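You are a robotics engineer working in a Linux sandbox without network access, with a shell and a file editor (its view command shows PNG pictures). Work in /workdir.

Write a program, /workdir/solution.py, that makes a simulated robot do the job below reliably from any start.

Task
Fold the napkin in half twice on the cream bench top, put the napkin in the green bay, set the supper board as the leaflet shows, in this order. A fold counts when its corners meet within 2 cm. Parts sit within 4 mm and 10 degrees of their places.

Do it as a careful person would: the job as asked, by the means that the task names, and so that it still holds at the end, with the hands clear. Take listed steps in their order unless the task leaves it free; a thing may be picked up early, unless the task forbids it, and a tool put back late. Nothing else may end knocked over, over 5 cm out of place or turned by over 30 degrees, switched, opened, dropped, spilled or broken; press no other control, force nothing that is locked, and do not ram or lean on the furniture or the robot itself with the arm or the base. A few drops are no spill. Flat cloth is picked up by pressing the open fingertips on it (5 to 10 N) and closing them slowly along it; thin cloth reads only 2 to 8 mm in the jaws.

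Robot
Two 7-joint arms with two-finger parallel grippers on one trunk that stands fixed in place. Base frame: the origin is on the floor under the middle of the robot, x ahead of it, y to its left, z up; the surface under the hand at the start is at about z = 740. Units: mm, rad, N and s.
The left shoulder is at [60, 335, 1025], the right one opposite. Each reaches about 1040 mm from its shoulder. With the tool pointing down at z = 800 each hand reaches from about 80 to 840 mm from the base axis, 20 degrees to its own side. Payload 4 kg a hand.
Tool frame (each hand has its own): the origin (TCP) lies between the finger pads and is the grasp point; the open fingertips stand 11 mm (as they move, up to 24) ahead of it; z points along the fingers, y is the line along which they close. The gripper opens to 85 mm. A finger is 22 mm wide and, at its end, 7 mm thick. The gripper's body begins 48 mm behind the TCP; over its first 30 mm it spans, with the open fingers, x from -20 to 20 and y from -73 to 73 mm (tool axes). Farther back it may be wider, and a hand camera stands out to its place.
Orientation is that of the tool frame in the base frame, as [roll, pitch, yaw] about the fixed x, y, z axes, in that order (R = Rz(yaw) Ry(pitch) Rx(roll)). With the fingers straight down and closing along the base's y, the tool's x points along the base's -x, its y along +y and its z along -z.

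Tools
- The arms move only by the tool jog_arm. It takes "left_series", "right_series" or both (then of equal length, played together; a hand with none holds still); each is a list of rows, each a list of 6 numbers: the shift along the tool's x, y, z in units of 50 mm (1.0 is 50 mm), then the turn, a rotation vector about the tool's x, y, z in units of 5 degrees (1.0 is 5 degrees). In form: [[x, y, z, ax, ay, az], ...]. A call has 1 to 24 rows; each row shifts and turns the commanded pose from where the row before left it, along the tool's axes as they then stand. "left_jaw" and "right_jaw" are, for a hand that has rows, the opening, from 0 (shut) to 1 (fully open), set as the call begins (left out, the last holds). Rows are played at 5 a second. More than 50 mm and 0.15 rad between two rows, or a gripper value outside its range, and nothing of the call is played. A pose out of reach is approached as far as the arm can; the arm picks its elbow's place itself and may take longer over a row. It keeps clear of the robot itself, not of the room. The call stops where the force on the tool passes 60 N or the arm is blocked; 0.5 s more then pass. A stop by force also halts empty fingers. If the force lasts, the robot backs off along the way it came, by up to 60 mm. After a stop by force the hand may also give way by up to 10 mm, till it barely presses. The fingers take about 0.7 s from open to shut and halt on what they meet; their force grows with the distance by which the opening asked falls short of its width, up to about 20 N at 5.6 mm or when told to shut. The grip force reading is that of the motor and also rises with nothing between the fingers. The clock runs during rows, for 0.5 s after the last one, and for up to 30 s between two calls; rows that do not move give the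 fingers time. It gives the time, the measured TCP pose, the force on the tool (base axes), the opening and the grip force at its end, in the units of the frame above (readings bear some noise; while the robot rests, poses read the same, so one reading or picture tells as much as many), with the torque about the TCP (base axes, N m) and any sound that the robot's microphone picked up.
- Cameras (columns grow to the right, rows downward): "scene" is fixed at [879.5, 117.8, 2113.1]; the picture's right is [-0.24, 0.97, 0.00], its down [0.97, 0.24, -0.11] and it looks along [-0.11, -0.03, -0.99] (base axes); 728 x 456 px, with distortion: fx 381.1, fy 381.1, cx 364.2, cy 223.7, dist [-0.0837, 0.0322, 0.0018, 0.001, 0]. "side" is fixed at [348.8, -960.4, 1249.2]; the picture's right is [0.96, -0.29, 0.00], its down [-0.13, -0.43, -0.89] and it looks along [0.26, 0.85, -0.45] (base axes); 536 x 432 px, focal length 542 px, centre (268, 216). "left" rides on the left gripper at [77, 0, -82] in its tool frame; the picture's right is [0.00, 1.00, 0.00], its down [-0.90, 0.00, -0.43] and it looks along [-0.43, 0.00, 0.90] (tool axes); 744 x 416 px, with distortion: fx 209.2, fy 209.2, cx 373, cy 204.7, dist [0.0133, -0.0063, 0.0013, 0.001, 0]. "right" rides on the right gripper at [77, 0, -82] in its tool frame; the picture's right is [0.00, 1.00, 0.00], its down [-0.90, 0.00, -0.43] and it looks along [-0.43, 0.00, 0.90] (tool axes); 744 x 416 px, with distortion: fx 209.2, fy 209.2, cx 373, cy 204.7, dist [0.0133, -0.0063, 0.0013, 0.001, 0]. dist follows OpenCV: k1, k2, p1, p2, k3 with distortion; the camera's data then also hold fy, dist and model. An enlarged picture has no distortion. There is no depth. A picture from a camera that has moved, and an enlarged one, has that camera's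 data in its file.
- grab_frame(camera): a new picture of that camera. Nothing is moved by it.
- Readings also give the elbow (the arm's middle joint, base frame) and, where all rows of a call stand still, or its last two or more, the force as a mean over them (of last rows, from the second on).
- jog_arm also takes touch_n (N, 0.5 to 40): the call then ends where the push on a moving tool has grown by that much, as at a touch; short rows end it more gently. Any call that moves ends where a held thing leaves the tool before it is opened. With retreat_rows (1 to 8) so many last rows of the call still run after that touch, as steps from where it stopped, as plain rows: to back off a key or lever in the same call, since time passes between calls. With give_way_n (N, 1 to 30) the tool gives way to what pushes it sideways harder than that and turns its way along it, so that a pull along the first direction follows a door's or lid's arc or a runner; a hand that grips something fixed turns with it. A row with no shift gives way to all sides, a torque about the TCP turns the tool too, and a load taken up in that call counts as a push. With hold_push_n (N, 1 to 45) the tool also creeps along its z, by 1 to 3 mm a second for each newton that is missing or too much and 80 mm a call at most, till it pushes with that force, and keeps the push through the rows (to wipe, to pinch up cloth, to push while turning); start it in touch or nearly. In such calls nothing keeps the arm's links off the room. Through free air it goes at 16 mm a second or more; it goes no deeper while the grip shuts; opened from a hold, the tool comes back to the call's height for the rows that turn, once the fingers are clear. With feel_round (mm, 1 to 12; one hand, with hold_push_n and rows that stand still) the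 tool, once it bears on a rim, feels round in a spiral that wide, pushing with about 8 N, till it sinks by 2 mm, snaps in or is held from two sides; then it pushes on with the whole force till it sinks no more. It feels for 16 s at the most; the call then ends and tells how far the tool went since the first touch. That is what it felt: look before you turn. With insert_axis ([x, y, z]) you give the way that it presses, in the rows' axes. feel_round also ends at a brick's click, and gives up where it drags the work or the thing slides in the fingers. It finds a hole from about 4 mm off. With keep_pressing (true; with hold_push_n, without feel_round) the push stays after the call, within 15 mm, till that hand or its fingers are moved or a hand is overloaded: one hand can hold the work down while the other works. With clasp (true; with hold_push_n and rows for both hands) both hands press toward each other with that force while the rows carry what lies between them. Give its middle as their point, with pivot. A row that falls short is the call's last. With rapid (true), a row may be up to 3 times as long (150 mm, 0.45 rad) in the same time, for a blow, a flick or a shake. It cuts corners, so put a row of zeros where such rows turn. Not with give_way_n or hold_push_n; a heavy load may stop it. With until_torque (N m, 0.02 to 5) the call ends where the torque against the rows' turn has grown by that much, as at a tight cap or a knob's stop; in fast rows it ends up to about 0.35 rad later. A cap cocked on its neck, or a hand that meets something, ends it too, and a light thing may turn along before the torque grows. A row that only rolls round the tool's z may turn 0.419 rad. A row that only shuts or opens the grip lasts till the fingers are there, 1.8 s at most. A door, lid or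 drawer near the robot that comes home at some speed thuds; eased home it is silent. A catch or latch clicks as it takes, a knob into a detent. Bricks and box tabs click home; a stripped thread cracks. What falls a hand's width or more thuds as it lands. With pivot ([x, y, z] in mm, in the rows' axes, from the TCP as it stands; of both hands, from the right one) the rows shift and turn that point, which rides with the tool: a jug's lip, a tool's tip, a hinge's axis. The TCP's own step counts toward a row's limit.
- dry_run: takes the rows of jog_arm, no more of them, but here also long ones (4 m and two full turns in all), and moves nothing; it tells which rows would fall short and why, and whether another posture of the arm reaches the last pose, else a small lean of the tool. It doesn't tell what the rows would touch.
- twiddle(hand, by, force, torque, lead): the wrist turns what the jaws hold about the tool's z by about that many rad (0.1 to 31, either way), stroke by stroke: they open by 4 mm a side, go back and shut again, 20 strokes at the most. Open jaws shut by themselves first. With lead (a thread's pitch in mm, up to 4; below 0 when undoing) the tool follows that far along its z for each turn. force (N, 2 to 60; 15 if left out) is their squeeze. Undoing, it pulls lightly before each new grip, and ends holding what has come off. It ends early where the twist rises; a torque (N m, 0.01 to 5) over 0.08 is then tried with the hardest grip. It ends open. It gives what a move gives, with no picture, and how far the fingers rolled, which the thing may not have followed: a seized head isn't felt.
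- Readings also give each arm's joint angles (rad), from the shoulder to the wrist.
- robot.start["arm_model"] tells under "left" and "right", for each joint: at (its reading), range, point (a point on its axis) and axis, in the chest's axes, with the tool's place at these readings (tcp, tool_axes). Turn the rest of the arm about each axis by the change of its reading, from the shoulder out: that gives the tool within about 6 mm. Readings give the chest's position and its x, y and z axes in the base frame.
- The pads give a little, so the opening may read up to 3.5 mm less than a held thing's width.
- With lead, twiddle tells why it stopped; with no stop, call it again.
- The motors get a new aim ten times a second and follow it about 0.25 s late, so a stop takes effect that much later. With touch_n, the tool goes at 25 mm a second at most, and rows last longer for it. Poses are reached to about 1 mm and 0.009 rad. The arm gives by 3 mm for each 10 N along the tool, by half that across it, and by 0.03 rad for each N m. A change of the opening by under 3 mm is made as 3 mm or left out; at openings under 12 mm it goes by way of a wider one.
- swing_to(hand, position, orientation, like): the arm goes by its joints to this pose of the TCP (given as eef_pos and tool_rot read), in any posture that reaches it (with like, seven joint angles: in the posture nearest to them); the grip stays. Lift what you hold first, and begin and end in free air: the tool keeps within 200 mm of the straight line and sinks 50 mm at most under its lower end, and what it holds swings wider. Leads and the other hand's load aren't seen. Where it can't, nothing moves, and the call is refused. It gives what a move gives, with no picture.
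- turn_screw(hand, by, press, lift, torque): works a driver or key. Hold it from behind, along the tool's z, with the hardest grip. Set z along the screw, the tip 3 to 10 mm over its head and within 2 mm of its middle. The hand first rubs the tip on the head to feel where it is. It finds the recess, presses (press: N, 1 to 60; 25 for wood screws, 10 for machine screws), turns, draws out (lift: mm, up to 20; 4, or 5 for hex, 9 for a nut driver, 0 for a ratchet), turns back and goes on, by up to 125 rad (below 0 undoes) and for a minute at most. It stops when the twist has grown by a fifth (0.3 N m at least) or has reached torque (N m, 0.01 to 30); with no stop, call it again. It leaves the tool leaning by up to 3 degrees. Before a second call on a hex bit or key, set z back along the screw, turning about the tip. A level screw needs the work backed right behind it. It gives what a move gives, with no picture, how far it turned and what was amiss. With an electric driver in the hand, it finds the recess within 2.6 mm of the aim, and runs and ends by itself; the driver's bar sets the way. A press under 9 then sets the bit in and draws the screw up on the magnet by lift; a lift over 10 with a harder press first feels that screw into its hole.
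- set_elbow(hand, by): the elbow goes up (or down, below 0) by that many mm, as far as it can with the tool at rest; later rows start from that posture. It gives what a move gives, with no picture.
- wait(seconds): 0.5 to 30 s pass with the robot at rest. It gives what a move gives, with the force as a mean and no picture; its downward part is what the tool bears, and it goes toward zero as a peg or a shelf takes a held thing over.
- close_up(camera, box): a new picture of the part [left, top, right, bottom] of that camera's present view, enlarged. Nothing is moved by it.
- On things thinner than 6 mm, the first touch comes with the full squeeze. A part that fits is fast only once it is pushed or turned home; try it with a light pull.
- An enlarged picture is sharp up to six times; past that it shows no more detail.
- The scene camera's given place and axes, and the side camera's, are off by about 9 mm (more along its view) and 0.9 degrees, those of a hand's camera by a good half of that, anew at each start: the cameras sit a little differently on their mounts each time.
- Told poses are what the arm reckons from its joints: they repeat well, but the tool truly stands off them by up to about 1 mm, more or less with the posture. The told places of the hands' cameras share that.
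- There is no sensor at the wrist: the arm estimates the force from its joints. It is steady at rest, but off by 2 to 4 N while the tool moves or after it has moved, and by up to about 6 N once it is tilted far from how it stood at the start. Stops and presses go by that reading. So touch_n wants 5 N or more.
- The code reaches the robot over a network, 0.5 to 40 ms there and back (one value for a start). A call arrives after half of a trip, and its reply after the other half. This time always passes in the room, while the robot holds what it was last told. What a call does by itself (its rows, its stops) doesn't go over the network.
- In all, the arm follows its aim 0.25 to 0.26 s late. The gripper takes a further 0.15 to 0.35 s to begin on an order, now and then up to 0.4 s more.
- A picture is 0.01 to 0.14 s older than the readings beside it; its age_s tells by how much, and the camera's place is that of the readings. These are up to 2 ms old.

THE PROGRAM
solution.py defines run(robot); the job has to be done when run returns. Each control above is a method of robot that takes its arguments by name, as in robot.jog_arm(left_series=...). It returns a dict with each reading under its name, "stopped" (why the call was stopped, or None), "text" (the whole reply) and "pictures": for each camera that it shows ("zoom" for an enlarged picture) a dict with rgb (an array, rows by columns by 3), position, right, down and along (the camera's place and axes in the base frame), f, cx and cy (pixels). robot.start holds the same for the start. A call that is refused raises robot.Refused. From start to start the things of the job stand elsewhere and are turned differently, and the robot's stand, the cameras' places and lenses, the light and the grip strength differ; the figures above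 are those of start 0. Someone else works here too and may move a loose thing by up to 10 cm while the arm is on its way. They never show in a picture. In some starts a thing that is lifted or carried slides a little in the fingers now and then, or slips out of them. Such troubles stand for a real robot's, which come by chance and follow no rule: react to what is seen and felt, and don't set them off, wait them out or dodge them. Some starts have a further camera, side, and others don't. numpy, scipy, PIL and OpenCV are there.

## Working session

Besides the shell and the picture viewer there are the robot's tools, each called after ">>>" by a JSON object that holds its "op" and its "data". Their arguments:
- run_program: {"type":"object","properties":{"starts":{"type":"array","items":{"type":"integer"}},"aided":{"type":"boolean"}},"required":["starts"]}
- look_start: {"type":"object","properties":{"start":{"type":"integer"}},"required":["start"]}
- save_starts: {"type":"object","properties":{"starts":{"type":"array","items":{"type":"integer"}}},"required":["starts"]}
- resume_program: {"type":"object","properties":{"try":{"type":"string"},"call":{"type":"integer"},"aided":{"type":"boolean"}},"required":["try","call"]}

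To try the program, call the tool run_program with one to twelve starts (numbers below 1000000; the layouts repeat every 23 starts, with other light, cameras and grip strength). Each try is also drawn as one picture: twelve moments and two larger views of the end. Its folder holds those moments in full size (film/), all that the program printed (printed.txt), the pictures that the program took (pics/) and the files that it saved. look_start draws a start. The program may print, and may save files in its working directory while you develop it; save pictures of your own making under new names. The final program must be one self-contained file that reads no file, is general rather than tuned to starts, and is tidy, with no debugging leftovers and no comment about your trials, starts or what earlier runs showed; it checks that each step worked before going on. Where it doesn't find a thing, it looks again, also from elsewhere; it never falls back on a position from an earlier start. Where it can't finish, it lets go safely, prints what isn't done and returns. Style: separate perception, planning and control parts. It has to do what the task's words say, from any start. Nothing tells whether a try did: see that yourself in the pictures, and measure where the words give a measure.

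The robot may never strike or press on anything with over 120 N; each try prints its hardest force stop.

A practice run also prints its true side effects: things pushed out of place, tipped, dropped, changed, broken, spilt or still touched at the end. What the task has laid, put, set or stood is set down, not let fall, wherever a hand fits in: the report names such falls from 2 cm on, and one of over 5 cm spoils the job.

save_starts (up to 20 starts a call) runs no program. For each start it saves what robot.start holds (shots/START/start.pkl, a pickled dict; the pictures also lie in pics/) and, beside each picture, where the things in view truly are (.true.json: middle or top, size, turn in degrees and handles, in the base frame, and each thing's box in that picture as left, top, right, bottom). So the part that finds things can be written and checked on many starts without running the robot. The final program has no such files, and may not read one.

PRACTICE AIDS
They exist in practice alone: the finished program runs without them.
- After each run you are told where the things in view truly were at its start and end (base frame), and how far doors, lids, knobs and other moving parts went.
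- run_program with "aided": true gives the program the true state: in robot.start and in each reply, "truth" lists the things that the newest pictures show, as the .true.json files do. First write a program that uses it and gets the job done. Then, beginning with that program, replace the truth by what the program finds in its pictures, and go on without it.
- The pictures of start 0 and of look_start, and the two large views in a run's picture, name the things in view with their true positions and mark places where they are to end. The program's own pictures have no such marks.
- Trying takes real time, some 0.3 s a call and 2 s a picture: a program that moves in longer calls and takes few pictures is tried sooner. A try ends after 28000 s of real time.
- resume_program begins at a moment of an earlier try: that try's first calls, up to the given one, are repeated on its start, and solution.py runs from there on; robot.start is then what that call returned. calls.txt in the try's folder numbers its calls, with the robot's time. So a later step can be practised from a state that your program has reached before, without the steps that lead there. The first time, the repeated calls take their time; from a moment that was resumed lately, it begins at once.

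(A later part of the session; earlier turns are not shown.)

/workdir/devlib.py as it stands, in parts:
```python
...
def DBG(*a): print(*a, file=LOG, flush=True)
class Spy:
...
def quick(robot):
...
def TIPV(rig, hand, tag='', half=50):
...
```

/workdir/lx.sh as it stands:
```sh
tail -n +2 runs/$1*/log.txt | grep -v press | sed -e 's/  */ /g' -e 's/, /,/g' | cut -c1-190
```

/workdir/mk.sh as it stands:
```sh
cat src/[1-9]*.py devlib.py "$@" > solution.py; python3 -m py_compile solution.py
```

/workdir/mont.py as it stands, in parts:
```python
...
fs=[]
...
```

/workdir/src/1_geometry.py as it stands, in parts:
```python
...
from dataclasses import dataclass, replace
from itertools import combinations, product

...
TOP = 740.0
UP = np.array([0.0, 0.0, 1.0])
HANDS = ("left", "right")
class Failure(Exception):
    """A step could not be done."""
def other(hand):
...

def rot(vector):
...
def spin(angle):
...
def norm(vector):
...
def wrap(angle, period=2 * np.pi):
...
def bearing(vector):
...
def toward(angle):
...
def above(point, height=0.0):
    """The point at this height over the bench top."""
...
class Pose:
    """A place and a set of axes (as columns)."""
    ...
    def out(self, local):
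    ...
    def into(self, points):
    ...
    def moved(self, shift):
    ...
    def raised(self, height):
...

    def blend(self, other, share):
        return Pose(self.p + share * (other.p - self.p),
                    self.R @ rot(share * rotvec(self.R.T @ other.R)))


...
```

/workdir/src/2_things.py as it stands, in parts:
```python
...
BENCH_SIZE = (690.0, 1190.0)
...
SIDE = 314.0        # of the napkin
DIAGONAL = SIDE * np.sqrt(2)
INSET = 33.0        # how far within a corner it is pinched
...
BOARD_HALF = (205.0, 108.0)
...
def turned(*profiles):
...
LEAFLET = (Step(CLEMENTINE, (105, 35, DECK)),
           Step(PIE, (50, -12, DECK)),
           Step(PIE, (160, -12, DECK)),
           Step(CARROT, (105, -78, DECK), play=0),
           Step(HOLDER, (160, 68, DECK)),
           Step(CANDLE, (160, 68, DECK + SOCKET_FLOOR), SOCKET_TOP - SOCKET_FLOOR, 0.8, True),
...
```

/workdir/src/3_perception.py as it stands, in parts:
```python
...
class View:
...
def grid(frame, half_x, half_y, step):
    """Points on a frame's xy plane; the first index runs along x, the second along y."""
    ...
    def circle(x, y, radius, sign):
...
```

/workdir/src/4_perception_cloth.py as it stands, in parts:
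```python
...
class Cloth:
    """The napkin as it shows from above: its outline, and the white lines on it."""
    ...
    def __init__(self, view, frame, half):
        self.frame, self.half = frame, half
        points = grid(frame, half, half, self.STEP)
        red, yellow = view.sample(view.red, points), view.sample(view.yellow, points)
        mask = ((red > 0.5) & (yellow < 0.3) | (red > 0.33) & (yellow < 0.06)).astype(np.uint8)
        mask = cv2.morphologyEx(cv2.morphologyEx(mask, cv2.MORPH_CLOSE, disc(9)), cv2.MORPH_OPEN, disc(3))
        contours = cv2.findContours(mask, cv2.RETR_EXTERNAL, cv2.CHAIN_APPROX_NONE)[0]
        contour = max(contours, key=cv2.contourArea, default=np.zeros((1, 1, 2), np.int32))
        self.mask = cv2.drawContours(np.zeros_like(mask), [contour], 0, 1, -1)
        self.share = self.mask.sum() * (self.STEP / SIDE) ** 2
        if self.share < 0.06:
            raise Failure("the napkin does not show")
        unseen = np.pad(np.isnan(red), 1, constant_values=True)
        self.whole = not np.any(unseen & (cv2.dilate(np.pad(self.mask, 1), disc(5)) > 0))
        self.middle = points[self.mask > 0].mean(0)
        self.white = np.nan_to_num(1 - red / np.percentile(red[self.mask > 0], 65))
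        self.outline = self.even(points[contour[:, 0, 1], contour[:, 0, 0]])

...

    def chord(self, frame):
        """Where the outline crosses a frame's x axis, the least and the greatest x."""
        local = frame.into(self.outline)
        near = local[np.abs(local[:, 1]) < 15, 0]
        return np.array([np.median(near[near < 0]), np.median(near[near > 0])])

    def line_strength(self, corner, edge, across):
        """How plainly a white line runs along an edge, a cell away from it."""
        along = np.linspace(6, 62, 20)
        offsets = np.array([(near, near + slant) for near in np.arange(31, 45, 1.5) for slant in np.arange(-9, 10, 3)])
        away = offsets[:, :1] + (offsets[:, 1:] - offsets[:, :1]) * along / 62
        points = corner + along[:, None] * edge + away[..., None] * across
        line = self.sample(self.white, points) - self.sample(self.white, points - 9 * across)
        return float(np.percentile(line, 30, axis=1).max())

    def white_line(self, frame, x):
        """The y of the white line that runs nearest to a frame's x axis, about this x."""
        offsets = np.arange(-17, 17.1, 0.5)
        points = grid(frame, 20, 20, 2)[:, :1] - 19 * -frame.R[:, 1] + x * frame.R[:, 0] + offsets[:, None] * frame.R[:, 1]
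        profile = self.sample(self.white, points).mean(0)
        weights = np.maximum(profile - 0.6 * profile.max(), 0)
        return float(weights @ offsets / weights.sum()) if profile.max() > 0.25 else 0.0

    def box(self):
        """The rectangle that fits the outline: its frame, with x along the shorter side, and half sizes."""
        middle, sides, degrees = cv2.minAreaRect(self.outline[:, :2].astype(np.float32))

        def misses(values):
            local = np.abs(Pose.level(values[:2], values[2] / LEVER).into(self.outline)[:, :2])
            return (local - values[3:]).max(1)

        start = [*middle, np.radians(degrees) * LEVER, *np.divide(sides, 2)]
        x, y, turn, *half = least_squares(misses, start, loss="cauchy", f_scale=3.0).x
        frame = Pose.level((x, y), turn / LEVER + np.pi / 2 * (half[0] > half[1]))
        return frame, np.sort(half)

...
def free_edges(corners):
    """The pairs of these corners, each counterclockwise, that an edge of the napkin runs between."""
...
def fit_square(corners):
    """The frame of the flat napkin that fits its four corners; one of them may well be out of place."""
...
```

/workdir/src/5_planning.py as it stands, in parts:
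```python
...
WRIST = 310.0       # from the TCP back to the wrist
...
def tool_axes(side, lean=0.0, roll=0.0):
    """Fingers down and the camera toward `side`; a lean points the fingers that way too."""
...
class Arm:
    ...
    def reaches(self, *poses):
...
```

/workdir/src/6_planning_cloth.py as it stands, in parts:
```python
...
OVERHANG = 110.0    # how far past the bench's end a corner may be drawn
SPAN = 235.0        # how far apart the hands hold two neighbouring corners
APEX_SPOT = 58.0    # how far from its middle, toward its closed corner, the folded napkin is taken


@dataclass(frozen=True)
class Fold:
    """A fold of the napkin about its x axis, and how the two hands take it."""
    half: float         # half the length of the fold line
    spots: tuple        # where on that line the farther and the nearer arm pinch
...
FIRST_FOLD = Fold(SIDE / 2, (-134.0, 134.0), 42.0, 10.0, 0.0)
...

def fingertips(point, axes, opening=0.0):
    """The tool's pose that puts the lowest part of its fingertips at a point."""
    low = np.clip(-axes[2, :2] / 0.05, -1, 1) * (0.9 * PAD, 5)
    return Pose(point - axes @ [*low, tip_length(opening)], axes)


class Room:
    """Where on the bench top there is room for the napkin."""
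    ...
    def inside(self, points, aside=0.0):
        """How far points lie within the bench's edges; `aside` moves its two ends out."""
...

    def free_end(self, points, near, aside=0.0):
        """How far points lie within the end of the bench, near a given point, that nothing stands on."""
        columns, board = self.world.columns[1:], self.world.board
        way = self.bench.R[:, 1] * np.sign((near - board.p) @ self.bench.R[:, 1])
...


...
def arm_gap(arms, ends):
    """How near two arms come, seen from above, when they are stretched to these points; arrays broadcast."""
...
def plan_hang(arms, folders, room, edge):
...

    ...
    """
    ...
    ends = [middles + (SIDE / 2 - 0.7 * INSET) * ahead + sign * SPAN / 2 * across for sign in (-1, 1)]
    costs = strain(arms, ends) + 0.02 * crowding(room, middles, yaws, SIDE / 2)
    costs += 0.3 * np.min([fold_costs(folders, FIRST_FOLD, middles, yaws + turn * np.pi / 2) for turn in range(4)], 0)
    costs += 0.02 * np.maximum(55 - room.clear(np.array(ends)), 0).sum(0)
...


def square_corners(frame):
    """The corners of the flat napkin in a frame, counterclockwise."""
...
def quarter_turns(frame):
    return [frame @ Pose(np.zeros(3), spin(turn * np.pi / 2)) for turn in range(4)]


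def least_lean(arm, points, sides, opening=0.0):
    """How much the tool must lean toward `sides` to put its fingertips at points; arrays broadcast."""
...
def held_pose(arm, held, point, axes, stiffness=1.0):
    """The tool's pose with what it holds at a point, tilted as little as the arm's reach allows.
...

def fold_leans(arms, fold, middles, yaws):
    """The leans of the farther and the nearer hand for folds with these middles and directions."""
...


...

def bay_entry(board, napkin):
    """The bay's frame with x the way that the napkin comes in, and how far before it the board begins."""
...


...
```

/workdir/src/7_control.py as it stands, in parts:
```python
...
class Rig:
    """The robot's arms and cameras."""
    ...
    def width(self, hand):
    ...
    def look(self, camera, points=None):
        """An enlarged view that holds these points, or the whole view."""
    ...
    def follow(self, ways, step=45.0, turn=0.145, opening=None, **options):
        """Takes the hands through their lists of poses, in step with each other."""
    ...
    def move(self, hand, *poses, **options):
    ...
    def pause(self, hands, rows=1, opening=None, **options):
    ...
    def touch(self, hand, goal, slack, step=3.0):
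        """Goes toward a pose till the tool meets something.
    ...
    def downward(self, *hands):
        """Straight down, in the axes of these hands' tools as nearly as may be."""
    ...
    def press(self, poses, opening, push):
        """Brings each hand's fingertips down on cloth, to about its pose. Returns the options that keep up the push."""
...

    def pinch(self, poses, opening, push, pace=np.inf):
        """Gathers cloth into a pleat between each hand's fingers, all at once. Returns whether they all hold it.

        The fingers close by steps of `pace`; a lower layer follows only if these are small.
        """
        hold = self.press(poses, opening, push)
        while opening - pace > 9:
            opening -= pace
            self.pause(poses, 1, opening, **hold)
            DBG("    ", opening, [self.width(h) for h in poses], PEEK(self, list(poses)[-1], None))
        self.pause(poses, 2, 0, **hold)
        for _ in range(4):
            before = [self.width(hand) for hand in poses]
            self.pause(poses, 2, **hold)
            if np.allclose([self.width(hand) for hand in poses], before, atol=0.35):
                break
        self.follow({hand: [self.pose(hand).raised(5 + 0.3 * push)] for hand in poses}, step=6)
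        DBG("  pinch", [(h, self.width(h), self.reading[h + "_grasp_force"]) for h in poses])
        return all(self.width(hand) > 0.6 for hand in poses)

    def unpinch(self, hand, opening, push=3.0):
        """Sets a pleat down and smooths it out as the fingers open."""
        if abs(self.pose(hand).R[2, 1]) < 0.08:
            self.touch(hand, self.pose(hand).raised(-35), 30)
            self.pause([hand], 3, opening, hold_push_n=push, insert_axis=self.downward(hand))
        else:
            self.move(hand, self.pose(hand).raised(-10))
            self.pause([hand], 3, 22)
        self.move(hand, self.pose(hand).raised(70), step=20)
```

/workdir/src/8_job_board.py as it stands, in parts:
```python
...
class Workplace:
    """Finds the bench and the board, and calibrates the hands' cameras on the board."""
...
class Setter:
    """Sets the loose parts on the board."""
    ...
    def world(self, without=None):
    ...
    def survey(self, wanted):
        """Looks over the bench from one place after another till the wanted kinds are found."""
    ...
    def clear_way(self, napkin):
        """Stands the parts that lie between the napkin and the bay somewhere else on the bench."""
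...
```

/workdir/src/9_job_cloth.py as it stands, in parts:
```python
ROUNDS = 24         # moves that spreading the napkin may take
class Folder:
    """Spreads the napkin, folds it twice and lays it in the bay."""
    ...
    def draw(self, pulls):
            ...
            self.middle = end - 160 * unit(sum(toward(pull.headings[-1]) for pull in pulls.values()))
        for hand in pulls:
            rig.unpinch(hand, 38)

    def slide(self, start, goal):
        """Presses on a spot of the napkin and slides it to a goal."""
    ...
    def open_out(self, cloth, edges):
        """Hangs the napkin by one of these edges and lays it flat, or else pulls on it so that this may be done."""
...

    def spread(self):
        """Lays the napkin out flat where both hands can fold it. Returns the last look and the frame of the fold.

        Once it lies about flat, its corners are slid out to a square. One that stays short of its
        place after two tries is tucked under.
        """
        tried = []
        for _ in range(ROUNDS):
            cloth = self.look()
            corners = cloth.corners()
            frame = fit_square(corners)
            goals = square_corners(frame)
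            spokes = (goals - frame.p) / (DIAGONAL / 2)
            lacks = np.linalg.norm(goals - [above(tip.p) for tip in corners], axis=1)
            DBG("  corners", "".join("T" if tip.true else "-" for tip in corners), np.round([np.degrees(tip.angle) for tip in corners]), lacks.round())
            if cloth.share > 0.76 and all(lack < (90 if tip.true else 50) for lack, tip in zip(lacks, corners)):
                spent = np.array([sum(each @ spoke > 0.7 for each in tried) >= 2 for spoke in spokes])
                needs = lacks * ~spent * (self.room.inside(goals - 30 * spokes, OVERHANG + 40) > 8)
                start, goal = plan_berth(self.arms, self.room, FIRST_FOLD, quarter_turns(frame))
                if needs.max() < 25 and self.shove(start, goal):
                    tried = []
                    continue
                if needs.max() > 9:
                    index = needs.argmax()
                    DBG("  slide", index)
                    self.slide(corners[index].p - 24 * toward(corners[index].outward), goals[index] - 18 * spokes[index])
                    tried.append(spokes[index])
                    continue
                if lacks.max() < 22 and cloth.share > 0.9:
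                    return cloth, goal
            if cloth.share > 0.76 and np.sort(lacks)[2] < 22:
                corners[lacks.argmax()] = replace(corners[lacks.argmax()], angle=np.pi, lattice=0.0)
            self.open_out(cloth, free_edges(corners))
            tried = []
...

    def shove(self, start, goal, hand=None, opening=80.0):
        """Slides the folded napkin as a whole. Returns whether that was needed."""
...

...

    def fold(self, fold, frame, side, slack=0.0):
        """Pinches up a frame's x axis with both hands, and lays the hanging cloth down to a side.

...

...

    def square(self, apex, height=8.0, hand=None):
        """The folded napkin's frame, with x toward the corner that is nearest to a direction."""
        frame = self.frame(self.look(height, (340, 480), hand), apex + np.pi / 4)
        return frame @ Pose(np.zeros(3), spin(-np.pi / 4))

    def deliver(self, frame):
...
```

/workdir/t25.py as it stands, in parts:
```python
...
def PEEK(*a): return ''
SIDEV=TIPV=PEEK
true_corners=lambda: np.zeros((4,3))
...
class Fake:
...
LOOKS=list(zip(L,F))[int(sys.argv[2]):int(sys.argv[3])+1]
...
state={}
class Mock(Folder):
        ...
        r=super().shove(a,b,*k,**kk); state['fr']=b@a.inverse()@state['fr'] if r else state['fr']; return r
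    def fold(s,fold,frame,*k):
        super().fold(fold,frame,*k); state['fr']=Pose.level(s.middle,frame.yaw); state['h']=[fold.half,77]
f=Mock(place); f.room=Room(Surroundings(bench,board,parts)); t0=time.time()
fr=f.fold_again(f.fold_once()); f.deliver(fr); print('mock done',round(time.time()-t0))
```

View /workdir/v/m.png

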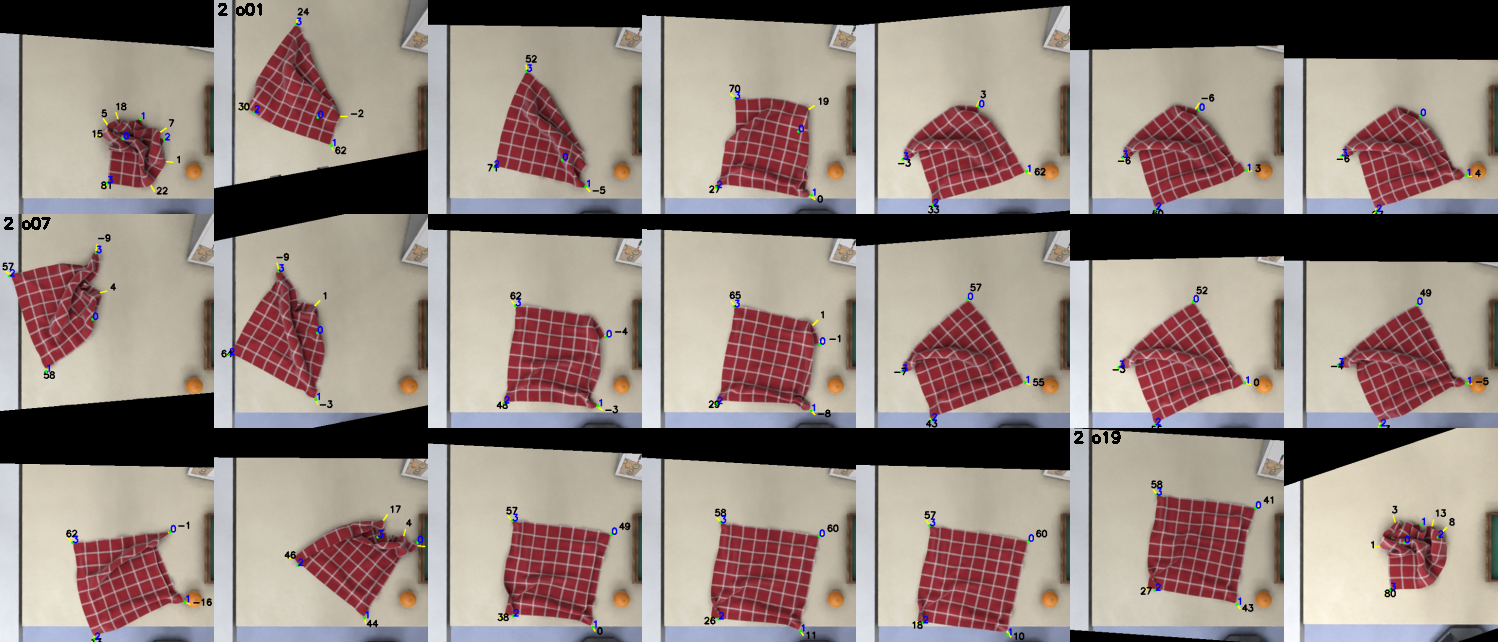

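```bash
cd /workdir; cp -r src src_073; python3 - <<'E'
import re
def sub(path, old, new, count=1):
    s=open(path).read(); assert old in s, (path, old[:50]); open(path,'w').write(s.replace(old,new,count))
def cut(path, a, b, new):
    s=open(path).read(); i=s.index(a); j=s.index(b,i) if b else len(s); open(path,'w').write(s[:i]+new+s[j:])

sub('src/2_things.py', "DIAGONAL = SIDE", "CELL = SIDE / 8     # between its white lines\nDIAGONAL = SIDE")
sub('src/1_geometry.py', "    def blend(self", "    def turned(self, angle):\n        return Pose(self.p, self.R @ spin(angle))\n\n    def along(self, x, y=0.0, z=0.0):\n        return Pose(self.out([x, y, z]), self.R)\n\n    def blend(self")
P='src/4_perception_cloth.py'
cut(P, "    def chord(self", "    def line_strength", '''    def chord(self, frame):
        """How far the outline reaches behind and ahead along a frame's x axis."""
        local = frame.into(self.outline)
        near = local[np.abs(local[:, 1]) < 9, 0]
        return np.array([np.median(part[part > part.max() - 15]) if part.size else np.nan for part in (-near, near)])

''')
cut(P, "    def white_line(self", "    def box(self", '''    def white_line(self, frame):
        """The y of the white line that runs along a frame's x axis, close by its origin; NaN if none shows."""
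        offsets = np.arange(-18, 18.1, 0.5)
        points = frame.out([[(x, y, 0) for y in offsets] for x in range(-18, 19, 2)])
        profile = np.median(self.sample(self.white, points), axis=0)
        weights = np.maximum(profile - 0.6 * profile.max(), 0) * (np.abs(offsets - offsets[profile.argmax()]) < 7)
        return float(weights @ offsets / weights.sum()) if profile.max() - profile.min() > 0.25 else np.nan

    def onto_line(self, frame):
        """A frame, moved sideways onto the white line that runs by it."""
        return frame.along(0, np.nan_to_num(self.white_line(frame)))

    def legs(self, frame, gather):
        """How far the top layer reaches to the right and the left of a pleat along a frame's x axis."""
        line = 3 * CELL - gather / 2
        return np.array([line + side * self.white_line(frame.along(0, side * line)) + CELL for side in (-1, 1)])

''')
P='src/6_planning_cloth.py'
cut(P, "@dataclass(frozen=True)\nclass Fold", "def fingertips", "")
sub(P, "is taken\n\n\n", """is taken
RIDGE = 126.0       # how far from the middle the hands pinch the line of the first fold
FIRST_GATHER = 42.0     # how wide the fingers open to pinch the first fold
SECOND_GATHER = 66.0    # and the second


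""")
cut(P, "    def free_end(self", "@dataclass\nclass Pull", '''    def free_side(self, near):
        """The way to the end of the bench, near a point, that nothing stands on, and where along it that end begins."""
        columns, board = self.world.columns[1:], self.world.board
        way = self.bench.R[:, 1] * np.sign((near - board.p) @ self.bench.R[:, 1])
        return way, np.max(columns[:, :2] @ way[:2] + columns[:, 2], initial=board.p @ way + BOARD_HALF[0] + 40)

    def free_end(self, points, near, aside=0.0):
        """How far points lie within that end of the bench."""
        way, limit = self.free_side(near)
        return np.minimum(points @ way - limit, self.inside(points, aside))


''')
sub(P, "0.02 * crowding(room, middles, yaws, SIDE / 2)", "0.02 * crowding(room, middles, yaws)")
sub(P, "fold_costs(folders, FIRST_FOLD, middles", "fold_costs(folders, middles")
sub(P, "frame @ Pose(np.zeros(3), spin(turn * np.pi / 2))", "frame.turned(turn * np.pi / 2)")
cut(P, "def fold_leans", "def bay_entry", '''def fold_leans(arms, middles, yaws):
    """The leans of the farther and the nearer hand for first folds with these middles and directions."""
    far, near = (least_lean(arm, middles + x * toward(yaws), yaws, FIRST_GATHER) for arm, x in zip(arms, (-RIDGE, RIDGE)))
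    return np.maximum(far, near), near


def fold_costs(arms, middles, yaws):
    """How hard it is for the farther and the nearer arm to pinch first folds with these middles and directions."""
    far, near = leans = fold_leans(arms, middles, yaws)
    wrists = [middles + toward(yaws) * (x - (WRIST + 24) * np.sin(lean))[:, None] for x, lean in zip((-RIDGE, RIDGE), leans)]
    askew = np.abs(wrap(yaws - arms[0].outward(middles)))
    return (0.3 * far + 3 * np.maximum(far - 0.5, 0) + 2 * near + 9 * np.maximum(askew - 1.3, 0)
            + 0.02 * np.maximum(130 - arm_gap(arms, wrists), 0))


def crowding(room, middles, yaws):
    """By how much room is lacking round the flat napkin with these middles and directions."""
    rim = np.array([(x, y) for x in np.linspace(-1, 1, 7) for y in np.linspace(-1, 1, 7) if max(abs(x), abs(y)) == 1])
    points = middles[:, None] + SIDE / 2 * toward(yaws[:, None] + bearing(rim)) * np.linalg.norm(rim, axis=1)[:, None]
    return np.maximum(-np.minimum(room.clear(points) - 15, room.inside(points) + 10).min(1), 0)


def fold_frame(arms, frame):
    """Of the flat napkin's four frames, the one whose x axis both hands reach best, and how hard that is."""
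    frames = quarter_turns(frame)
    costs = fold_costs(arms, np.tile(above(frame.p), (4, 1)), np.array([each.yaw for each in frames]))
    return frames[costs.argmin()], costs.min()


def laying_ways(side):
    """Moves of the first fold's line that lift the cloth, draw it back, and lay it down toward a side.

    The fingers end tilted along the cloth, so that its layers are not bent and shifted on each other.
    """
    hang, back = (SIDE - FIRST_GATHER) / 2, 260 - SIDE / 4
    stages = ([(back, 40, 0), (back, hang + 35, 0)], [(back / 2, hang + 35, 0), (0, hang + 25, 0)],
              [(25, hang + 2, 0), (70, hang - 12, 0.1), (110, 0.73 * hang, 0.3), (150, 0.5 * hang, 0.5),
               (190, 36, 0.7), (225, 20, 0.7), (260, 14, 0.7)])
    return [[Pose(side * (run - back) + UP * level, rot(tilt * np.cross(UP, side))) for run, level, tilt in stage]
            for stage in stages]


def pinch_across(arm, frame, opening):
    """The tool's pose that pinches a pleat along a frame's x axis with the camera ahead, or None if it can't."""
    spot = above(frame.p)
    for lean in sorted(np.arange(-0.5, 1.0, 0.025), key=abs):
        pose = fingertips(spot, tool_axes(frame.yaw, lean))
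        if arm.reaches(pose, pose.raised(25)) and abs(wrap(frame.yaw - arm.outward(spot))) < 2.5:
            return pose
    return None


def stagger(legs, bottom):
    """How far apart the ends of the strip's layers come to lie, with its right (0) or left (1) half beneath."""
    return float(np.ptp(legs + 2.0 * (np.arange(2) == bottom)))


def ironing_way(arm, room, pinch, spot, bottom):
    """Tool poses that hang a pinched strip before the bench's front edge, and draw it back over that edge.

    So drawn, its ends can't catch on the bench and curl under. Returns them with the way that the
    pleat then runs.
    """
    bench, (way, limit) = room.bench, room.free_side(spot)
    edge = bench.out([-BENCH_SIZE[0] / 2, 0, 0])
    edge = edge + way * (limit + 150 - edge @ way)
    yaw, ahead = bench.yaw + (0.5 - bottom) * np.pi, bench.R[:, 0]
    stops = ((-55, SIDE / 2, 0.3), (-55, 22, 0.7), (75, 18, 0.6), (160, 14, 0.35))
    return [held_pose(arm, pinch.into(spot), above(edge + run * ahead, level),
                      rot(tilt * np.cross(UP, ahead)) @ spin(yaw - pinch.yaw) @ pinch.R, 4)
            for run, level, tilt in stops], yaw


''')
P='src/7_control.py'
cut(P, "    def pinch(self", None, '''    def pinch(self, poses, opening, push, pace=np.inf):
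        """Gathers cloth into a pleat between each hand's fingers, all at once. Returns whether they all hold it.

        The fingers close by steps of `pace`; a lower layer follows only if these are small.
        """
        hold = self.press(poses, opening, push)
        while opening - pace > 9:
            opening -= pace
            self.pause(poses, 2, opening, **hold)
        self.pause(poses, 2, 0, **hold)
        for _ in range(4):
            before = [self.width(hand) for hand in poses]
            self.pause(poses, 2, **hold)
            if np.allclose([self.width(hand) for hand in poses], before, atol=0.35):
                break
        self.follow({hand: [self.pose(hand).raised(5 + 0.3 * push)] for hand in poses}, step=6)
        DBG("  pinch", [(h, self.width(h), self.reading[h + "_grasp_force"]) for h in poses])
        return all(self.width(hand) > 0.6 for hand in poses)

    def unpinch(self, hands, opening, push=3.0):
        """Sets each hand's pleat down and smooths it out as the fingers open."""
        for hand in hands:
            if abs(self.pose(hand).R[2, 1]) < 0.08:
                self.touch(hand, self.pose(hand).raised(-45), 40)
                self.pause([hand], 3, opening, hold_push_n=push, insert_axis=self.downward(hand))
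            else:
                self.move(hand, self.pose(hand).raised(-10))
                self.pause([hand], 3, 22)
        self.follow({hand: [self.pose(hand).raised(70)] for hand in hands}, step=20)

    def slip_off(self, hands):
        """Lets go of a fold that lies on the bench, and draws the fingers off it."""
        self.pause(hands, 4, 18)
        clear = {hand: self.pose(hand).along(0, 0, -45) for hand in hands}
        self.follow({hand: [pose, pose.raised(50)] for hand, pose in clear.items()}, step=14)


''')
P='src/9_job_cloth.py'
sub(P, "        for hand in pulls:\n            rig.unpinch(hand, 38)", "        rig.unpinch(list(pulls), 38)")
cut(P, "    def spread(self", "    def shove(self", '''    def spread(self):
        """Lays the napkin out flat where both hands can fold it. Returns the last look and the frame of the fold.

        Once it lies about flat, its corners are slid out to a square. One corner may stay tucked
        under: it falls open when the napkin is lifted for the fold.
        """
        tried = []
        for _ in range(ROUNDS):
            cloth = self.look()
            corners = cloth.corners()
            frame = fit_square(corners)
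            goals = square_corners(frame)
            spokes = (goals - frame.p) / (DIAGONAL / 2)
            lacks = np.linalg.norm(goals - [above(tip.p) for tip in corners], axis=1)
            line, effort = fold_frame(self.arms, frame)
            DBG("  corners", "".join("T" if tip.true else "-" for tip in corners), np.round([np.degrees(tip.angle) for tip in corners]), lacks.round(), round(effort, 2))
            if cloth.share > 0.66 and np.sort(lacks)[2] < 70 and lacks.max() < 110 and effort < 1.6:
                tries = np.array([sum(each @ spoke > 0.7 for each in tried) for spoke in spokes])
                wanted = (lacks > np.choose(tries, (14, 24, 34, np.inf), mode="clip")) & (lacks < [90 if tip.true else 70 for tip in corners])
                needs = lacks * wanted * (self.room.inside(goals - 30 * spokes, OVERHANG + 40) > 8)
                if needs.any():
                    index = needs.argmax()
                    DBG("  slide", index)
                    self.slide(corners[index].p - 24 * toward(corners[index].outward), goals[index] - 18 * spokes[index])
                    tried.append(spokes[index])
                    continue
                if np.sort(lacks)[2] < 26 and cloth.share > 0.82:
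                    return cloth, line
            self.open_out(cloth, free_edges(corners))
            tried = []
        raise Failure("the napkin could not be spread out")

''')
cut(P, "    def fold(self", "    def square(self", '''    def look_in_grip(self, hand, frame):
        """The napkin round a frame, as the camera of a hand that holds it shows it."""
        self.rig.pause([hand], 2)
        view = self.rig.look(hand)
        cloth = Cloth(view, frame, 200)
        DBG(SNAPG(view, cloth, frame))
        return cloth

    def take_line(self, cloth, frame, offsets):
        """Pinches both ends of the white line along a frame's x axis, so far to its left, and draws it taut.

        Returns each hand's spot and the pose that it pinches in.
        """
        ends = []
        for sign, reach, offset in zip((-1, 1), np.nan_to_num(cloth.chord(frame), nan=SIDE / 2), offsets):
            cross = cloth.onto_line(frame.along(sign * (reach - 36), 0).turned(np.pi / 2)).turned(-np.pi / 2)
            ends.append(cloth.onto_line(cross.along(sign * (RIDGE - 3 * CELL))).along(0, offset))
        spots = np.array([above(end.p) for end in ends])
        yaw = bearing(spots[1] - spots[0])
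        leans = fold_leans(self.arms, spots.mean(0), np.array(yaw))
        pinches = [fingertips(spot, tool_axes(yaw, float(lean))) for spot, lean in zip(spots, leans)]
        slack = np.clip(2 * RIDGE + 2 - norm(spots[1] - spots[0]), 0, 24)
        DBG("  spots", frame.into(spots)[:, :2].round().tolist(), "slack", round(slack), np.degrees(leans))
        if not self.rig.pinch(dict(zip(self.hands, pinches)), FIRST_GATHER, 10, 11):
            return None
        shifts = [sign * slack / 2 * toward(yaw) for sign in (-1, 1)]
        self.rig.follow({hand: [pinch.moved(shift).raised(20)] for hand, pinch, shift in zip(self.hands, pinches, shifts)}, step=10)
        return spots + shifts, [pinch.moved(shift) for pinch, shift in zip(pinches, shifts)]

    def fold_once(self):
        """Makes the first fold. Returns the strip's frame, with x from its closed edge to its open one.

        Both hands pinch up the fold's line, check that the halves are even, and lay the hanging
        cloth down. The lower half takes the longer way round, so it is given a little more.
        """
        rig = self.rig
        cloth, frame = self.spread()
        DBG("SPREAD", Spy.me.n)
        side = np.sign(frame.into(self.arm.shoulder)[1])
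        offsets = np.full(2, -2.0 * side)
        for allowed in (9, 10, 12, 15, np.inf):
            taken = self.take_line(cloth, frame, offsets)
            if taken:
                spots, pinches = taken
                ends = [Pose.level(spot, bearing(spots[1] - spots[0]), 2) for spot in spots]
                legs = [self.look_in_grip(hand, end).legs(end.along(x), FIRST_GATHER + 4) for hand, end, x in zip(self.hands, ends, (-8, 8))]
                misses = np.nan_to_num(np.diff(legs)[:, 0] - 4 * side)
                DBG("  legs1", side, np.round(legs).tolist(), misses.round(), LOCAL(Pose.level(spots.mean(0), ends[0].yaw)))
                if np.abs(misses).max() < allowed:
                    break
                offsets = offsets + np.clip(misses / 4, -3, 3)
            rig.unpinch(self.hands, FIRST_GATHER + 6, 5)
            cloth = self.look()
        else:
            raise Failure("the napkin could not be pinched up for its first fold")
        for moves, step in zip(laying_ways(side * ends[0].R[:, 1]), (25, 20, 16)):
            rig.follow({hand: [held_pose(arm, pinch.into(spot), spot + move.p, move.R @ pinch.R, 4) for move in moves]
                        for hand, arm, spot, pinch in zip(self.hands, self.arms, spots, pinches)}, step=step, turn=0.08)
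            rig.pause(HANDS, 2)
            DBG("  at", [rig.width(h) for h in self.hands], SIDEV(rig, above(frame.p + moves[-1].p, 70 if step > 16 else 20), 240), LOCAL(Pose.level(spots.mean(0), ends[0].yaw)))
        rig.slip_off(HANDS)
        self.middle = frame.p
        strip = self.frame(self.look(5, (420, 540)), ends[0].yaw - side * np.pi / 2)
        DBG("  after1", LOCAL(Pose.level(spots.mean(0), ends[0].yaw)))
        return strip

    def take_strip(self, frame, offset, gather):
        """Pinches the strip across its middle. Returns the pleat's frame, the pinch, and how long the legs are.

        The legs are those of the upper and the lower layer, to the right and the left; the lower
        shows only where it is the longer. They are None if the fingers didn't shut on the pleat.
        """
        rig, hand, cloth = self.rig, self.hand, self.cloth
        marks = [cloth.onto_line(frame.along(x)).p for x in (-45, 55)]
        line = Pose.level(0.35 * marks[0] + 0.65 * marks[1], bearing(marks[1] - marks[0]), 5).along(0, offset)
        pinch = pinch_across(self.arm, line, gather)
        DBG("  strip", frame.into(line.p)[:2], round(np.degrees(wrap(line.yaw - frame.yaw))), LOCAL(line))
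        if not rig.pinch({hand: pinch}, gather, 12, 12) or rig.width(hand) > 6:
            return line, pinch, None
        rig.move(hand, pinch.raised(20), step=10)
        cloth = self.look_in_grip(hand, line)
        upper = cloth.legs(line.along(42), gather + 2)
        beyond = np.maximum(cloth.chord(line.along(48).turned(np.pi / 2)) - upper, 0)
        lower = upper + np.where(beyond > 3, beyond, np.minimum(5 - beyond[::-1], beyond))
        DBG("  legs2", upper.round(), beyond.round(), LOCAL(line))
        return line, pinch, np.array([upper, lower])

    def fold_again(self, frame):
        """Makes the second fold. Returns the square's frame, with x toward its closed corner."""
        rig, hand, offset = self.rig, self.hand, 0.0
        if pinch_across(self.arm, frame.along(20), SECOND_GATHER) is None:
            outward = self.arm.outward(frame.p)
            self.shove(frame, Pose.level(frame.p, outward + np.clip(wrap(frame.yaw - outward), -1.6, 1.6), 5))
            frame = self.frame(self.look(5, (420, 540)), outward + np.clip(wrap(frame.yaw - outward), -1.6, 1.6))
        for allowed, gather in zip((11, 12, 13, 15, 18, 25, np.inf), cycle((SECOND_GATHER, SECOND_GATHER - 6))):
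            line, pinch, legs = self.take_strip(frame, offset, gather)
            if legs is not None and np.isfinite(legs).all():
                bottom = min((0, 1), key=lambda half: stagger(legs, half))
                if stagger(legs, bottom) < allowed:
                    break
                offset += np.clip(np.diff(legs).mean() / 5, -3, 3)
            rig.unpinch([hand], gather + 6, 6)
            frame = self.frame(self.look(5, (420, 540)), frame.yaw)
        else:
            raise Failure("the napkin could not be pinched up for its second fold")
        poses, yaw = ironing_way(self.arm, self.room, pinch, above(line.p), bottom)
        rig.move(hand, pinch.raised(45), pinch.raised(SIDE / 2), step=25)
        rig.move(hand, *rig.way(hand, poses[0]), step=25, turn=0.12)
        rig.move(hand, poses[1], step=20, turn=0.1)
        rig.pause([hand], 2)
        DBG("  hang", bottom, rig.width(hand), round(norm(rig.pose(hand).p - poses[1].p)), SIDEV(rig, poses[1].p - 50 * UP, 220))
        rig.move(hand, *poses[2:], step=16)
        rig.slip_off([hand])
        self.middle = above(poses[-1].p - SIDE / 5 * self.place.bench.R[:, 0])
        frame = self.square(yaw + (bottom - 0.5) * 1.5 * np.pi)
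        DBG("  after2", LOCAL(Pose.level(self.middle, yaw)))
        if self.cloth.share > 0.31:
            raise Failure("the second fold did not close")
        return frame

''')
sub(P, "frame @ Pose(np.zeros(3), spin(-np.pi / 4))", "frame.turned(-np.pi / 4)")
sub('src/1_geometry.py', "import combinations, product", "import combinations, cycle, product")
E
cat >> devlib.py <<'E'
def LOCAL(frame): return str(frame.into(true_corners()).round().astype(int).tolist()).replace(' ', '') if 'napkin' in Spy.me.truth else ''
NG = [0]
def SNAPG(view, c, frame):
    pts = grid(frame, 170, 170, 1.0)[::-1, ::-1]
    im = np.nan_to_num(np.dstack([view.sample(view.rgb[..., k], pts) for k in (2, 1, 0)])).astype(np.uint8).copy()
    for q in frame.into(c.outline)[::4]: cv2.circle(im, (int(170 - q[1]), int(170 - q[0])), 0, (0, 255, 255), -1)
    if 'napkin' in Spy.me.truth:
        for i, q in enumerate(frame.into(true_corners())): cv2.circle(im, (int(170 - q[1]), int(170 - q[0])), 2, (0, 255, 0), -1)
    cv2.imwrite('g%02d.png' % NG[0], im); NG[0] += 1
    return 'g%02d n%d' % (NG[0] - 1, Spy.me.n)
E
cat > dev_cloth.py <<'E'
def run(robot):
    rig = Rig(Spy(robot))
    try:
        place = Workplace(rig)
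        DBG('CAL[%r] = %r' % ((round(float(rig.lenses['left'].f), 1), round(float(rig.lenses['scene'].f), 1)), {c: (rig.mounts[c].round(4).tolist(), rig.tints[c].round(3).tolist()) for c in rig.mounts}))
        setter = Setter(place); setter.survey([step.kind for step in LEAFLET])
        folder = Folder(place)
        setter.clear_way(folder.middle)
        folder.room = Room(setter.world())
        strip = folder.fold_once(); DBG('FOLD1', Spy.me.n)
        square = folder.fold_again(strip); DBG('FOLD2', Spy.me.n)
        folder.deliver(square); DBG('DONE', Spy.me.n)
    except Failure as e:
        print(e); DBG(e)
E
python3 - <<'E'
s=open('/workdir/t25.py').read()
s=s.replace("SIDEV=TIPV=PEEK","SIDEV=TIPV=SNAPG=LOCAL=PEEK")
i=s.index("    def fold(s,fold"); j=s.index("f=Mock(place)")
s=s[:i]+'''    def look_in_grip(s,hand,frame):
        one=state['h'][0]>100 and state['h'][1]>100; g=23 if one else 34
        class G(Fake):
            def sample(t,im,pts):
                l=frame.into(pts); l[...,1]+=np.sign(l[...,1])*g; return Fake.sample(Fake(Pose.level((0,0),0),*t.h),im,l+[0,0,TOP])
        return Cloth(G(frame,*((60,154) if one else (78,154))),frame,200)
    def take_line(s,cloth,frame,*k):
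        r=super().take_line(cloth,frame,*k); LOOKS.clear(); state['h']=[154,154]; state['line']=frame; return r
def slip(hands):
    Rig.slip_off(place.rig,hands)
    if len(hands)==2: state['fr']=state['line']; state['h']=[154,77]
    else: state['fr']=Pose.level(place.rig.pose(hands[0]).p-65*bench.R[:,0],bench.yaw); state['h']=[77,77]
place.rig.slip_off=slip
'''+s[j:]
open('/workdir/t25.py','w').write(s)
E
sh mk.sh dev_cloth.py; python3 t25.py 050_start18 0 5 2>&1 | grep -v -e press | cut -c1-150
```

```text
o00
  corners ---T [180. 180. 180.  91.] [134. 161. 119.  49.] 0.02
  strains []
  draw {'left': [[-239, 367], [-121, 495], [53, 482], [150, 337]]}
  pinch [('left', 2.1, 0.1)]
   drawn [(array([-0.,  0.,  0.]), 2.1)]
o01
  corners TTTT [88. 79. 61. 92.] [ 26. 195.  46.   6.] 3.14
  strains [12.25, 1.1]
  draw {'left': [[-144, 370], [-162, 362], [-180, 353], [-197, 342]]}
  pinch [('left', 2.1, 0.1)]
   drawn [(array([0., 0., 0.]), 2.1)]
o02
  corners T--- [ 87. 127.  81. 109.] [ 20. 199.  50.  17.] 3.4
  strains []
  draw {'left': [[-140, 385], [-199, 376], [-252, 347], [-299, 284]]}
  pinch [('left', 2.1, 0.1)]
   drawn [(array([0., 0., 0.]), 2.1)]
o03
  corners T--T [ 72.  92. 137.  85.] [  2. 117. 158.  30.] 5.5
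  strains [0.11]
  lay [-172.5  244.5] 172 run 330 0.07
  draw {'right': [[-241, 360], [-142, 257], [-101, 117], [-321, 145]], 'left': [[-191, 594], [-100, 491], [-71, 350], [-290, 378]]}
  pinch [('right', 2.1, 0.0)]
  pinch [('left', 2.1, 0.1)]
   drawn [(array([-0.,  0., -0.]), 2.1), (array([-0.,  0.,  0.]), 2.1)]
o04
  corners T-T- [88. 99. 65. 95.] [ 47. 120.  32.  10.] 1.9
  strains []
  draw {'left': [[-152, 453], [-226, 426], [-280, 368], [-301, 272]]}
  pinch [('left', 2.1, 0.1)]
   drawn [(array([ 0., -0.,  0.]), 2.1)]
o05
  corners T-TT [ 91. 105.  87.  99.] [18. 71.  7. 10.] 0.8
  slide 0
  corners TTTT [90. 90. 88. 89.] [4. 3. 4. 5.] 0.0
SPREAD 82
  spots [[-125.0, -2.0], [125.0, -2.0]] slack 3 [0. 0.]
  pinch [('right', 2.1, 0.0), ('left', 2.1, 0.1)]
  legs1 1.0 [[133.0, 133.0], [133.0, 133.0]] [-4. -4.] 
  at [2.1, 2.1]  
  at [2.1, 2.1]  
  at [2.1, 2.1]  
  after1 
  strip [20. -0.] 0 
  pinch [('left', 2.1, 0.1)]
  legs2 [122. 122.] [0. 0.] 
  hang 1 2.1 0 
   !! stretch left 736 [-165.3  225.1  117.5]
   !! stretch left 738 [-165.3  225.1  130. ]
  after2 
  delivery right [-110.  215.    0.] [-158. -114.   22.] -115
   !! stretch left 740 [-165.3  225.1  140. ]
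   !! stretch left 747 [-110.  215.  250.]
  pinch [('right', 2.1, 0.0)]
   
   2.1 
  in bay [-201.9 -201.6] 20
mock done 2
```

```bash
cd /workdir; cat > e74.py <<'E'
def run(robot):
    rig, f = quick(robot)
    try:
        strip = f.fold_once(); DBG('FOLD1', Spy.me.n)
        square = f.fold_again(strip); DBG('FOLD2', Spy.me.n)
    except Failure as e:
        print(e); DBG(e)
E
sh mk.sh e74.py
```

```text
(no output)
```

>>> {"op": "resume_program", "data": {"try": "051_start0", "call": 120, "aided": true}}

```text
start 0: the program ran to its end; ended at 331 s after 68 calls; force stops 0; side effects: none; picture: runs/074_start0/film.png
truly, at the start (base frame, mm): napkin middle [689.0, 391.0, 754.0], its own corners [[719.0, 417.0, 740.0], [767.0, 352.0, 741.0], [667.0, 270.0, 744.0], [620.0, 516.0, 741.0]], 35% lying open; cream bench top top [840.0, 130.0, 740.0], turned -90.0 degrees; green bay top [730.0, 60.0, 752.0], turned -90.0 degrees; milk bottle middle [681.0, -400.0, 786.0], turned -165.0 degrees; candle holder middle [556.0, 103.0, 757.0], turned 154.0 degrees; clementine middle [570.0, 15.0, 760.0], turned -110.0 degrees; mince pie middle [563.0, -109.0, 751.0], turned -1.0 degrees; mince pie middle [565.0, -211.0, 751.0], turned -168.0 degrees; candle middle [641.0, -319.0, 766.0], turned 61.0 degrees; candle ring middle [579.0, 197.0, 744.0], turned -71.0 degrees; carrot middle [768.0, -303.0, 749.0], turned 20.0 degrees; candle rest middle [555.0, -290.0, 748.0], turned -90.0 degrees; supper board middle [730.0, -40.0, 753.0], turned -90.0 degrees
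truly, at the end (base frame, mm): napkin middle [557.0, 346.0, 745.0], its own corners [[523.0, 414.0, 741.0], [588.0, 357.0, 741.0], [463.0, 404.0, 656.0], [528.0, 422.0, 745.0]], 27% lying open; cream bench top top [840.0, 130.0, 740.0], turned -90.0 degrees; green bay top [730.0, 60.0, 752.0], turned -90.0 degrees; milk bottle middle [681.0, -400.0, 786.0], turned -165.0 degrees; candle holder middle [556.0, 103.0, 757.0], turned 154.0 degrees; clementine middle [570.0, 15.0, 760.0], turned -110.0 degrees; mince pie middle [563.0, -109.0, 751.0], turned -1.0 degrees; mince pie middle [565.0, -211.0, 751.0], turned -168.0 degrees; candle middle [641.0, -319.0, 766.0], turned 61.0 degrees; candle ring middle [579.0, 197.0, 744.0], turned -71.0 degrees; carrot middle [768.0, -303.0, 749.0], turned 20.0 degrees
```

```bash
cd /workdir; sh lx.sh 074; python3 mont.py runs 5 300 300 '074*/g*.png' '074*/o*.png'
```

```text
 corners TTT- [92. 93. 85. 85.] [ 9. 4. 7. 10.] 0.14
SPREAD 8
 spots [[-124.0,-1.0],[119.0,3.0]] slack 11 [25.8 0. ]
 pinch [('right',8.1,18.6),('left',2.1,7.4)]
g00 n23
g01 n25
 legs1 1.0 [[nan,nan],[138.0,144.0]] [0. 2.] [[-157,-139,2],[-157,129,1],[154,138,5],[154,-141,5]]
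 at [8.1,2.1] s00 z 32 42 28 24 10:31 32:26 [[-160,-6,32],[-158,24,42],[150,24,28],[152,-2,24]]
 at [7.6,2.1] s01 z 22 30 20 18 10:20 32:36 [[-158,-189,22],[-159,-171,30],[150,-158,20],[153,-194,18]]
 at [7.6,2.1] s02 z 3 1 1 8 10:16 32:8 [[-159,-62,3],[-162,-47,1],[153,-61,1],[155,-65,8]]
o01 t287 n41 0.48 box 152 307 | -176,109,3 -191,113,1 -44,392,1 -40,392,8 10:16 32:8
 after1 [[-159,-62,3],[-162,-47,1],[153,-61,1],[155,-65,8]]
FOLD1 41
 strip [20. 0.9] 0 [[58,-159,-2],[42,-162,-4],[54,154,-4],[58,155,3]]
 pinch [('left',2.1,7.4)]
g02 n55
 legs2 [120. 131.] [9. 0.] [[70,-120,-1],[53,-140,-4],[62,134,-4],[67,123,4]]
 hang 0 2.1 1 s03 z -115 28 -233 -107 30:22
o02 t330 n68 0.22 box 137 184 | -317,284,1 -252,227,1 -377,274,-84 -312,292,5 30:10
 after2 [[68,54,1],[11,-11,1],[58,114,-84],[76,49,5]]
FOLD2 68
runs 6
```

View /workdir/v/m.png

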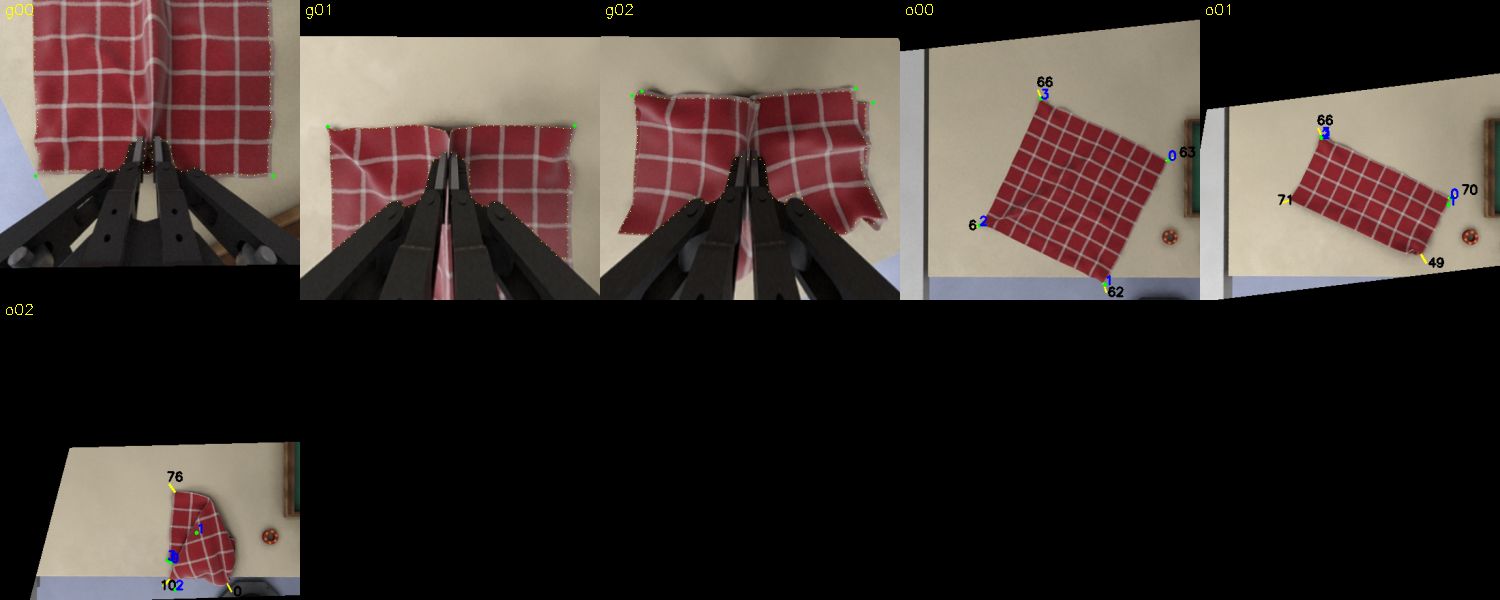

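```bash
cd /workdir; sed -i 's/np.percentile(red\[self.mask > 0\], 65)/np.nanpercentile(red[self.mask > 0], 65)/' src/4_perception_cloth.py
cat > e75.py <<'E'
def run(robot):
    rig, f = quick(robot); C = true_corners(); cloth = f.look(5, (420, 540)); hand = f.hand
    frame = f.frame(cloth, bearing(C.mean(0) - cloth.middle), np.pi / 2)
    for X, OPEN, PUSH, PACE in TRIES:
        marks = [f.cloth.onto_line(frame.along(x)).p for x in (-45, 55)]
        line = Pose.level(marks[0] + (X + 45) / 100 * (marks[1] - marks[0]), bearing(marks[1] - marks[0]), 5)
        pinch = pinch_across(f.arm, line, OPEN); P = {hand: pinch}
        def W(t): DBG(t, rig.width(hand), rig.reading[hand + '_grasp_force'], LOCAL(line))
        DBG('TRY', X, OPEN, PUSH, PACE); hold = rig.press(P, OPEN, PUSH); W('down'); o = OPEN
        while o - PACE > 9: o -= PACE; rig.pause(P, 2, o, **hold)
        TIPV(rig, hand, 'gathered'); W('gath')
        rig.pause(P, 2, 0, **hold); rig.pause(P, 2, **hold); TIPV(rig, hand, 'shut'); W('shut')
        rig.move(hand, pinch.raised(25), step=8); f.look_in_grip(hand, line); W('lift')
        rig.touch(hand, pinch.raised(-10), 30); rig.pause(P, 3, **hold)
        for o in range(14, OPEN + 14, 14): rig.pause(P, 1, o, **hold)
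        rig.move(hand, pinch.raised(70), step=15); frame = f.frame(f.look(5, (420, 540)), frame.yaw); W('open')
TRIES = [(20, 66, 12, 12), (20, 66, 12, 12), (0, 66, 12, 12), (0, 78, 12, 12)]
E
sh mk.sh e75.py
```

```text
(no output)
```

>>> {"op": "resume_program", "data": {"try": "074_start0", "call": 161, "aided": true}}

```text
start 0: the program ran to its end; ended at 432 s after 114 calls; force stops 0; side effects: none; picture: runs/075_start0/film.png
truly, at the start (base frame, mm): napkin middle [689.0, 391.0, 754.0], its own corners [[719.0, 417.0, 740.0], [767.0, 352.0, 741.0], [667.0, 270.0, 744.0], [620.0, 516.0, 741.0]], 35% lying open; cream bench top top [840.0, 130.0, 740.0], turned -90.0 degrees; green bay top [730.0, 60.0, 752.0], turned -90.0 degrees; milk bottle middle [681.0, -400.0, 786.0], turned -165.0 degrees; candle holder middle [556.0, 103.0, 757.0], turned 154.0 degrees; clementine middle [570.0, 15.0, 760.0], turned -110.0 degrees; mince pie middle [563.0, -109.0, 751.0], turned -1.0 degrees; mince pie middle [565.0, -211.0, 751.0], turned -168.0 degrees; candle middle [641.0, -319.0, 766.0], turned 61.0 degrees; candle ring middle [579.0, 197.0, 744.0], turned -71.0 degrees; carrot middle [768.0, -303.0, 749.0], turned 20.0 degrees; candle rest middle [555.0, -290.0, 748.0], turned -90.0 degrees; supper board middle [730.0, -40.0, 753.0], turned -90.0 degrees
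truly, at the end (base frame, mm): napkin middle [664.0, 408.0, 743.0], its own corners [[674.0, 241.0, 742.0], [649.0, 236.0, 741.0], [797.0, 515.0, 741.0], [792.0, 505.0, 749.0]], 49% lying open; cream bench top top [840.0, 130.0, 740.0], turned -90.0 degrees; green bay top [730.0, 60.0, 752.0], turned -90.0 degrees; milk bottle middle [681.0, -400.0, 786.0], turned -165.0 degrees; candle holder middle [556.0, 103.0, 757.0], turned 154.0 degrees; clementine middle [570.0, 15.0, 760.0], turned -110.0 degrees; mince pie middle [563.0, -109.0, 751.0], turned -1.0 degrees; mince pie middle [565.0, -211.0, 751.0], turned -168.0 degrees; candle middle [641.0, -319.0, 766.0], turned 61.0 degrees; candle ring middle [579.0, 197.0, 744.0], turned -71.0 degrees; carrot middle [768.0, -303.0, 749.0], turned 20.0 degrees
```

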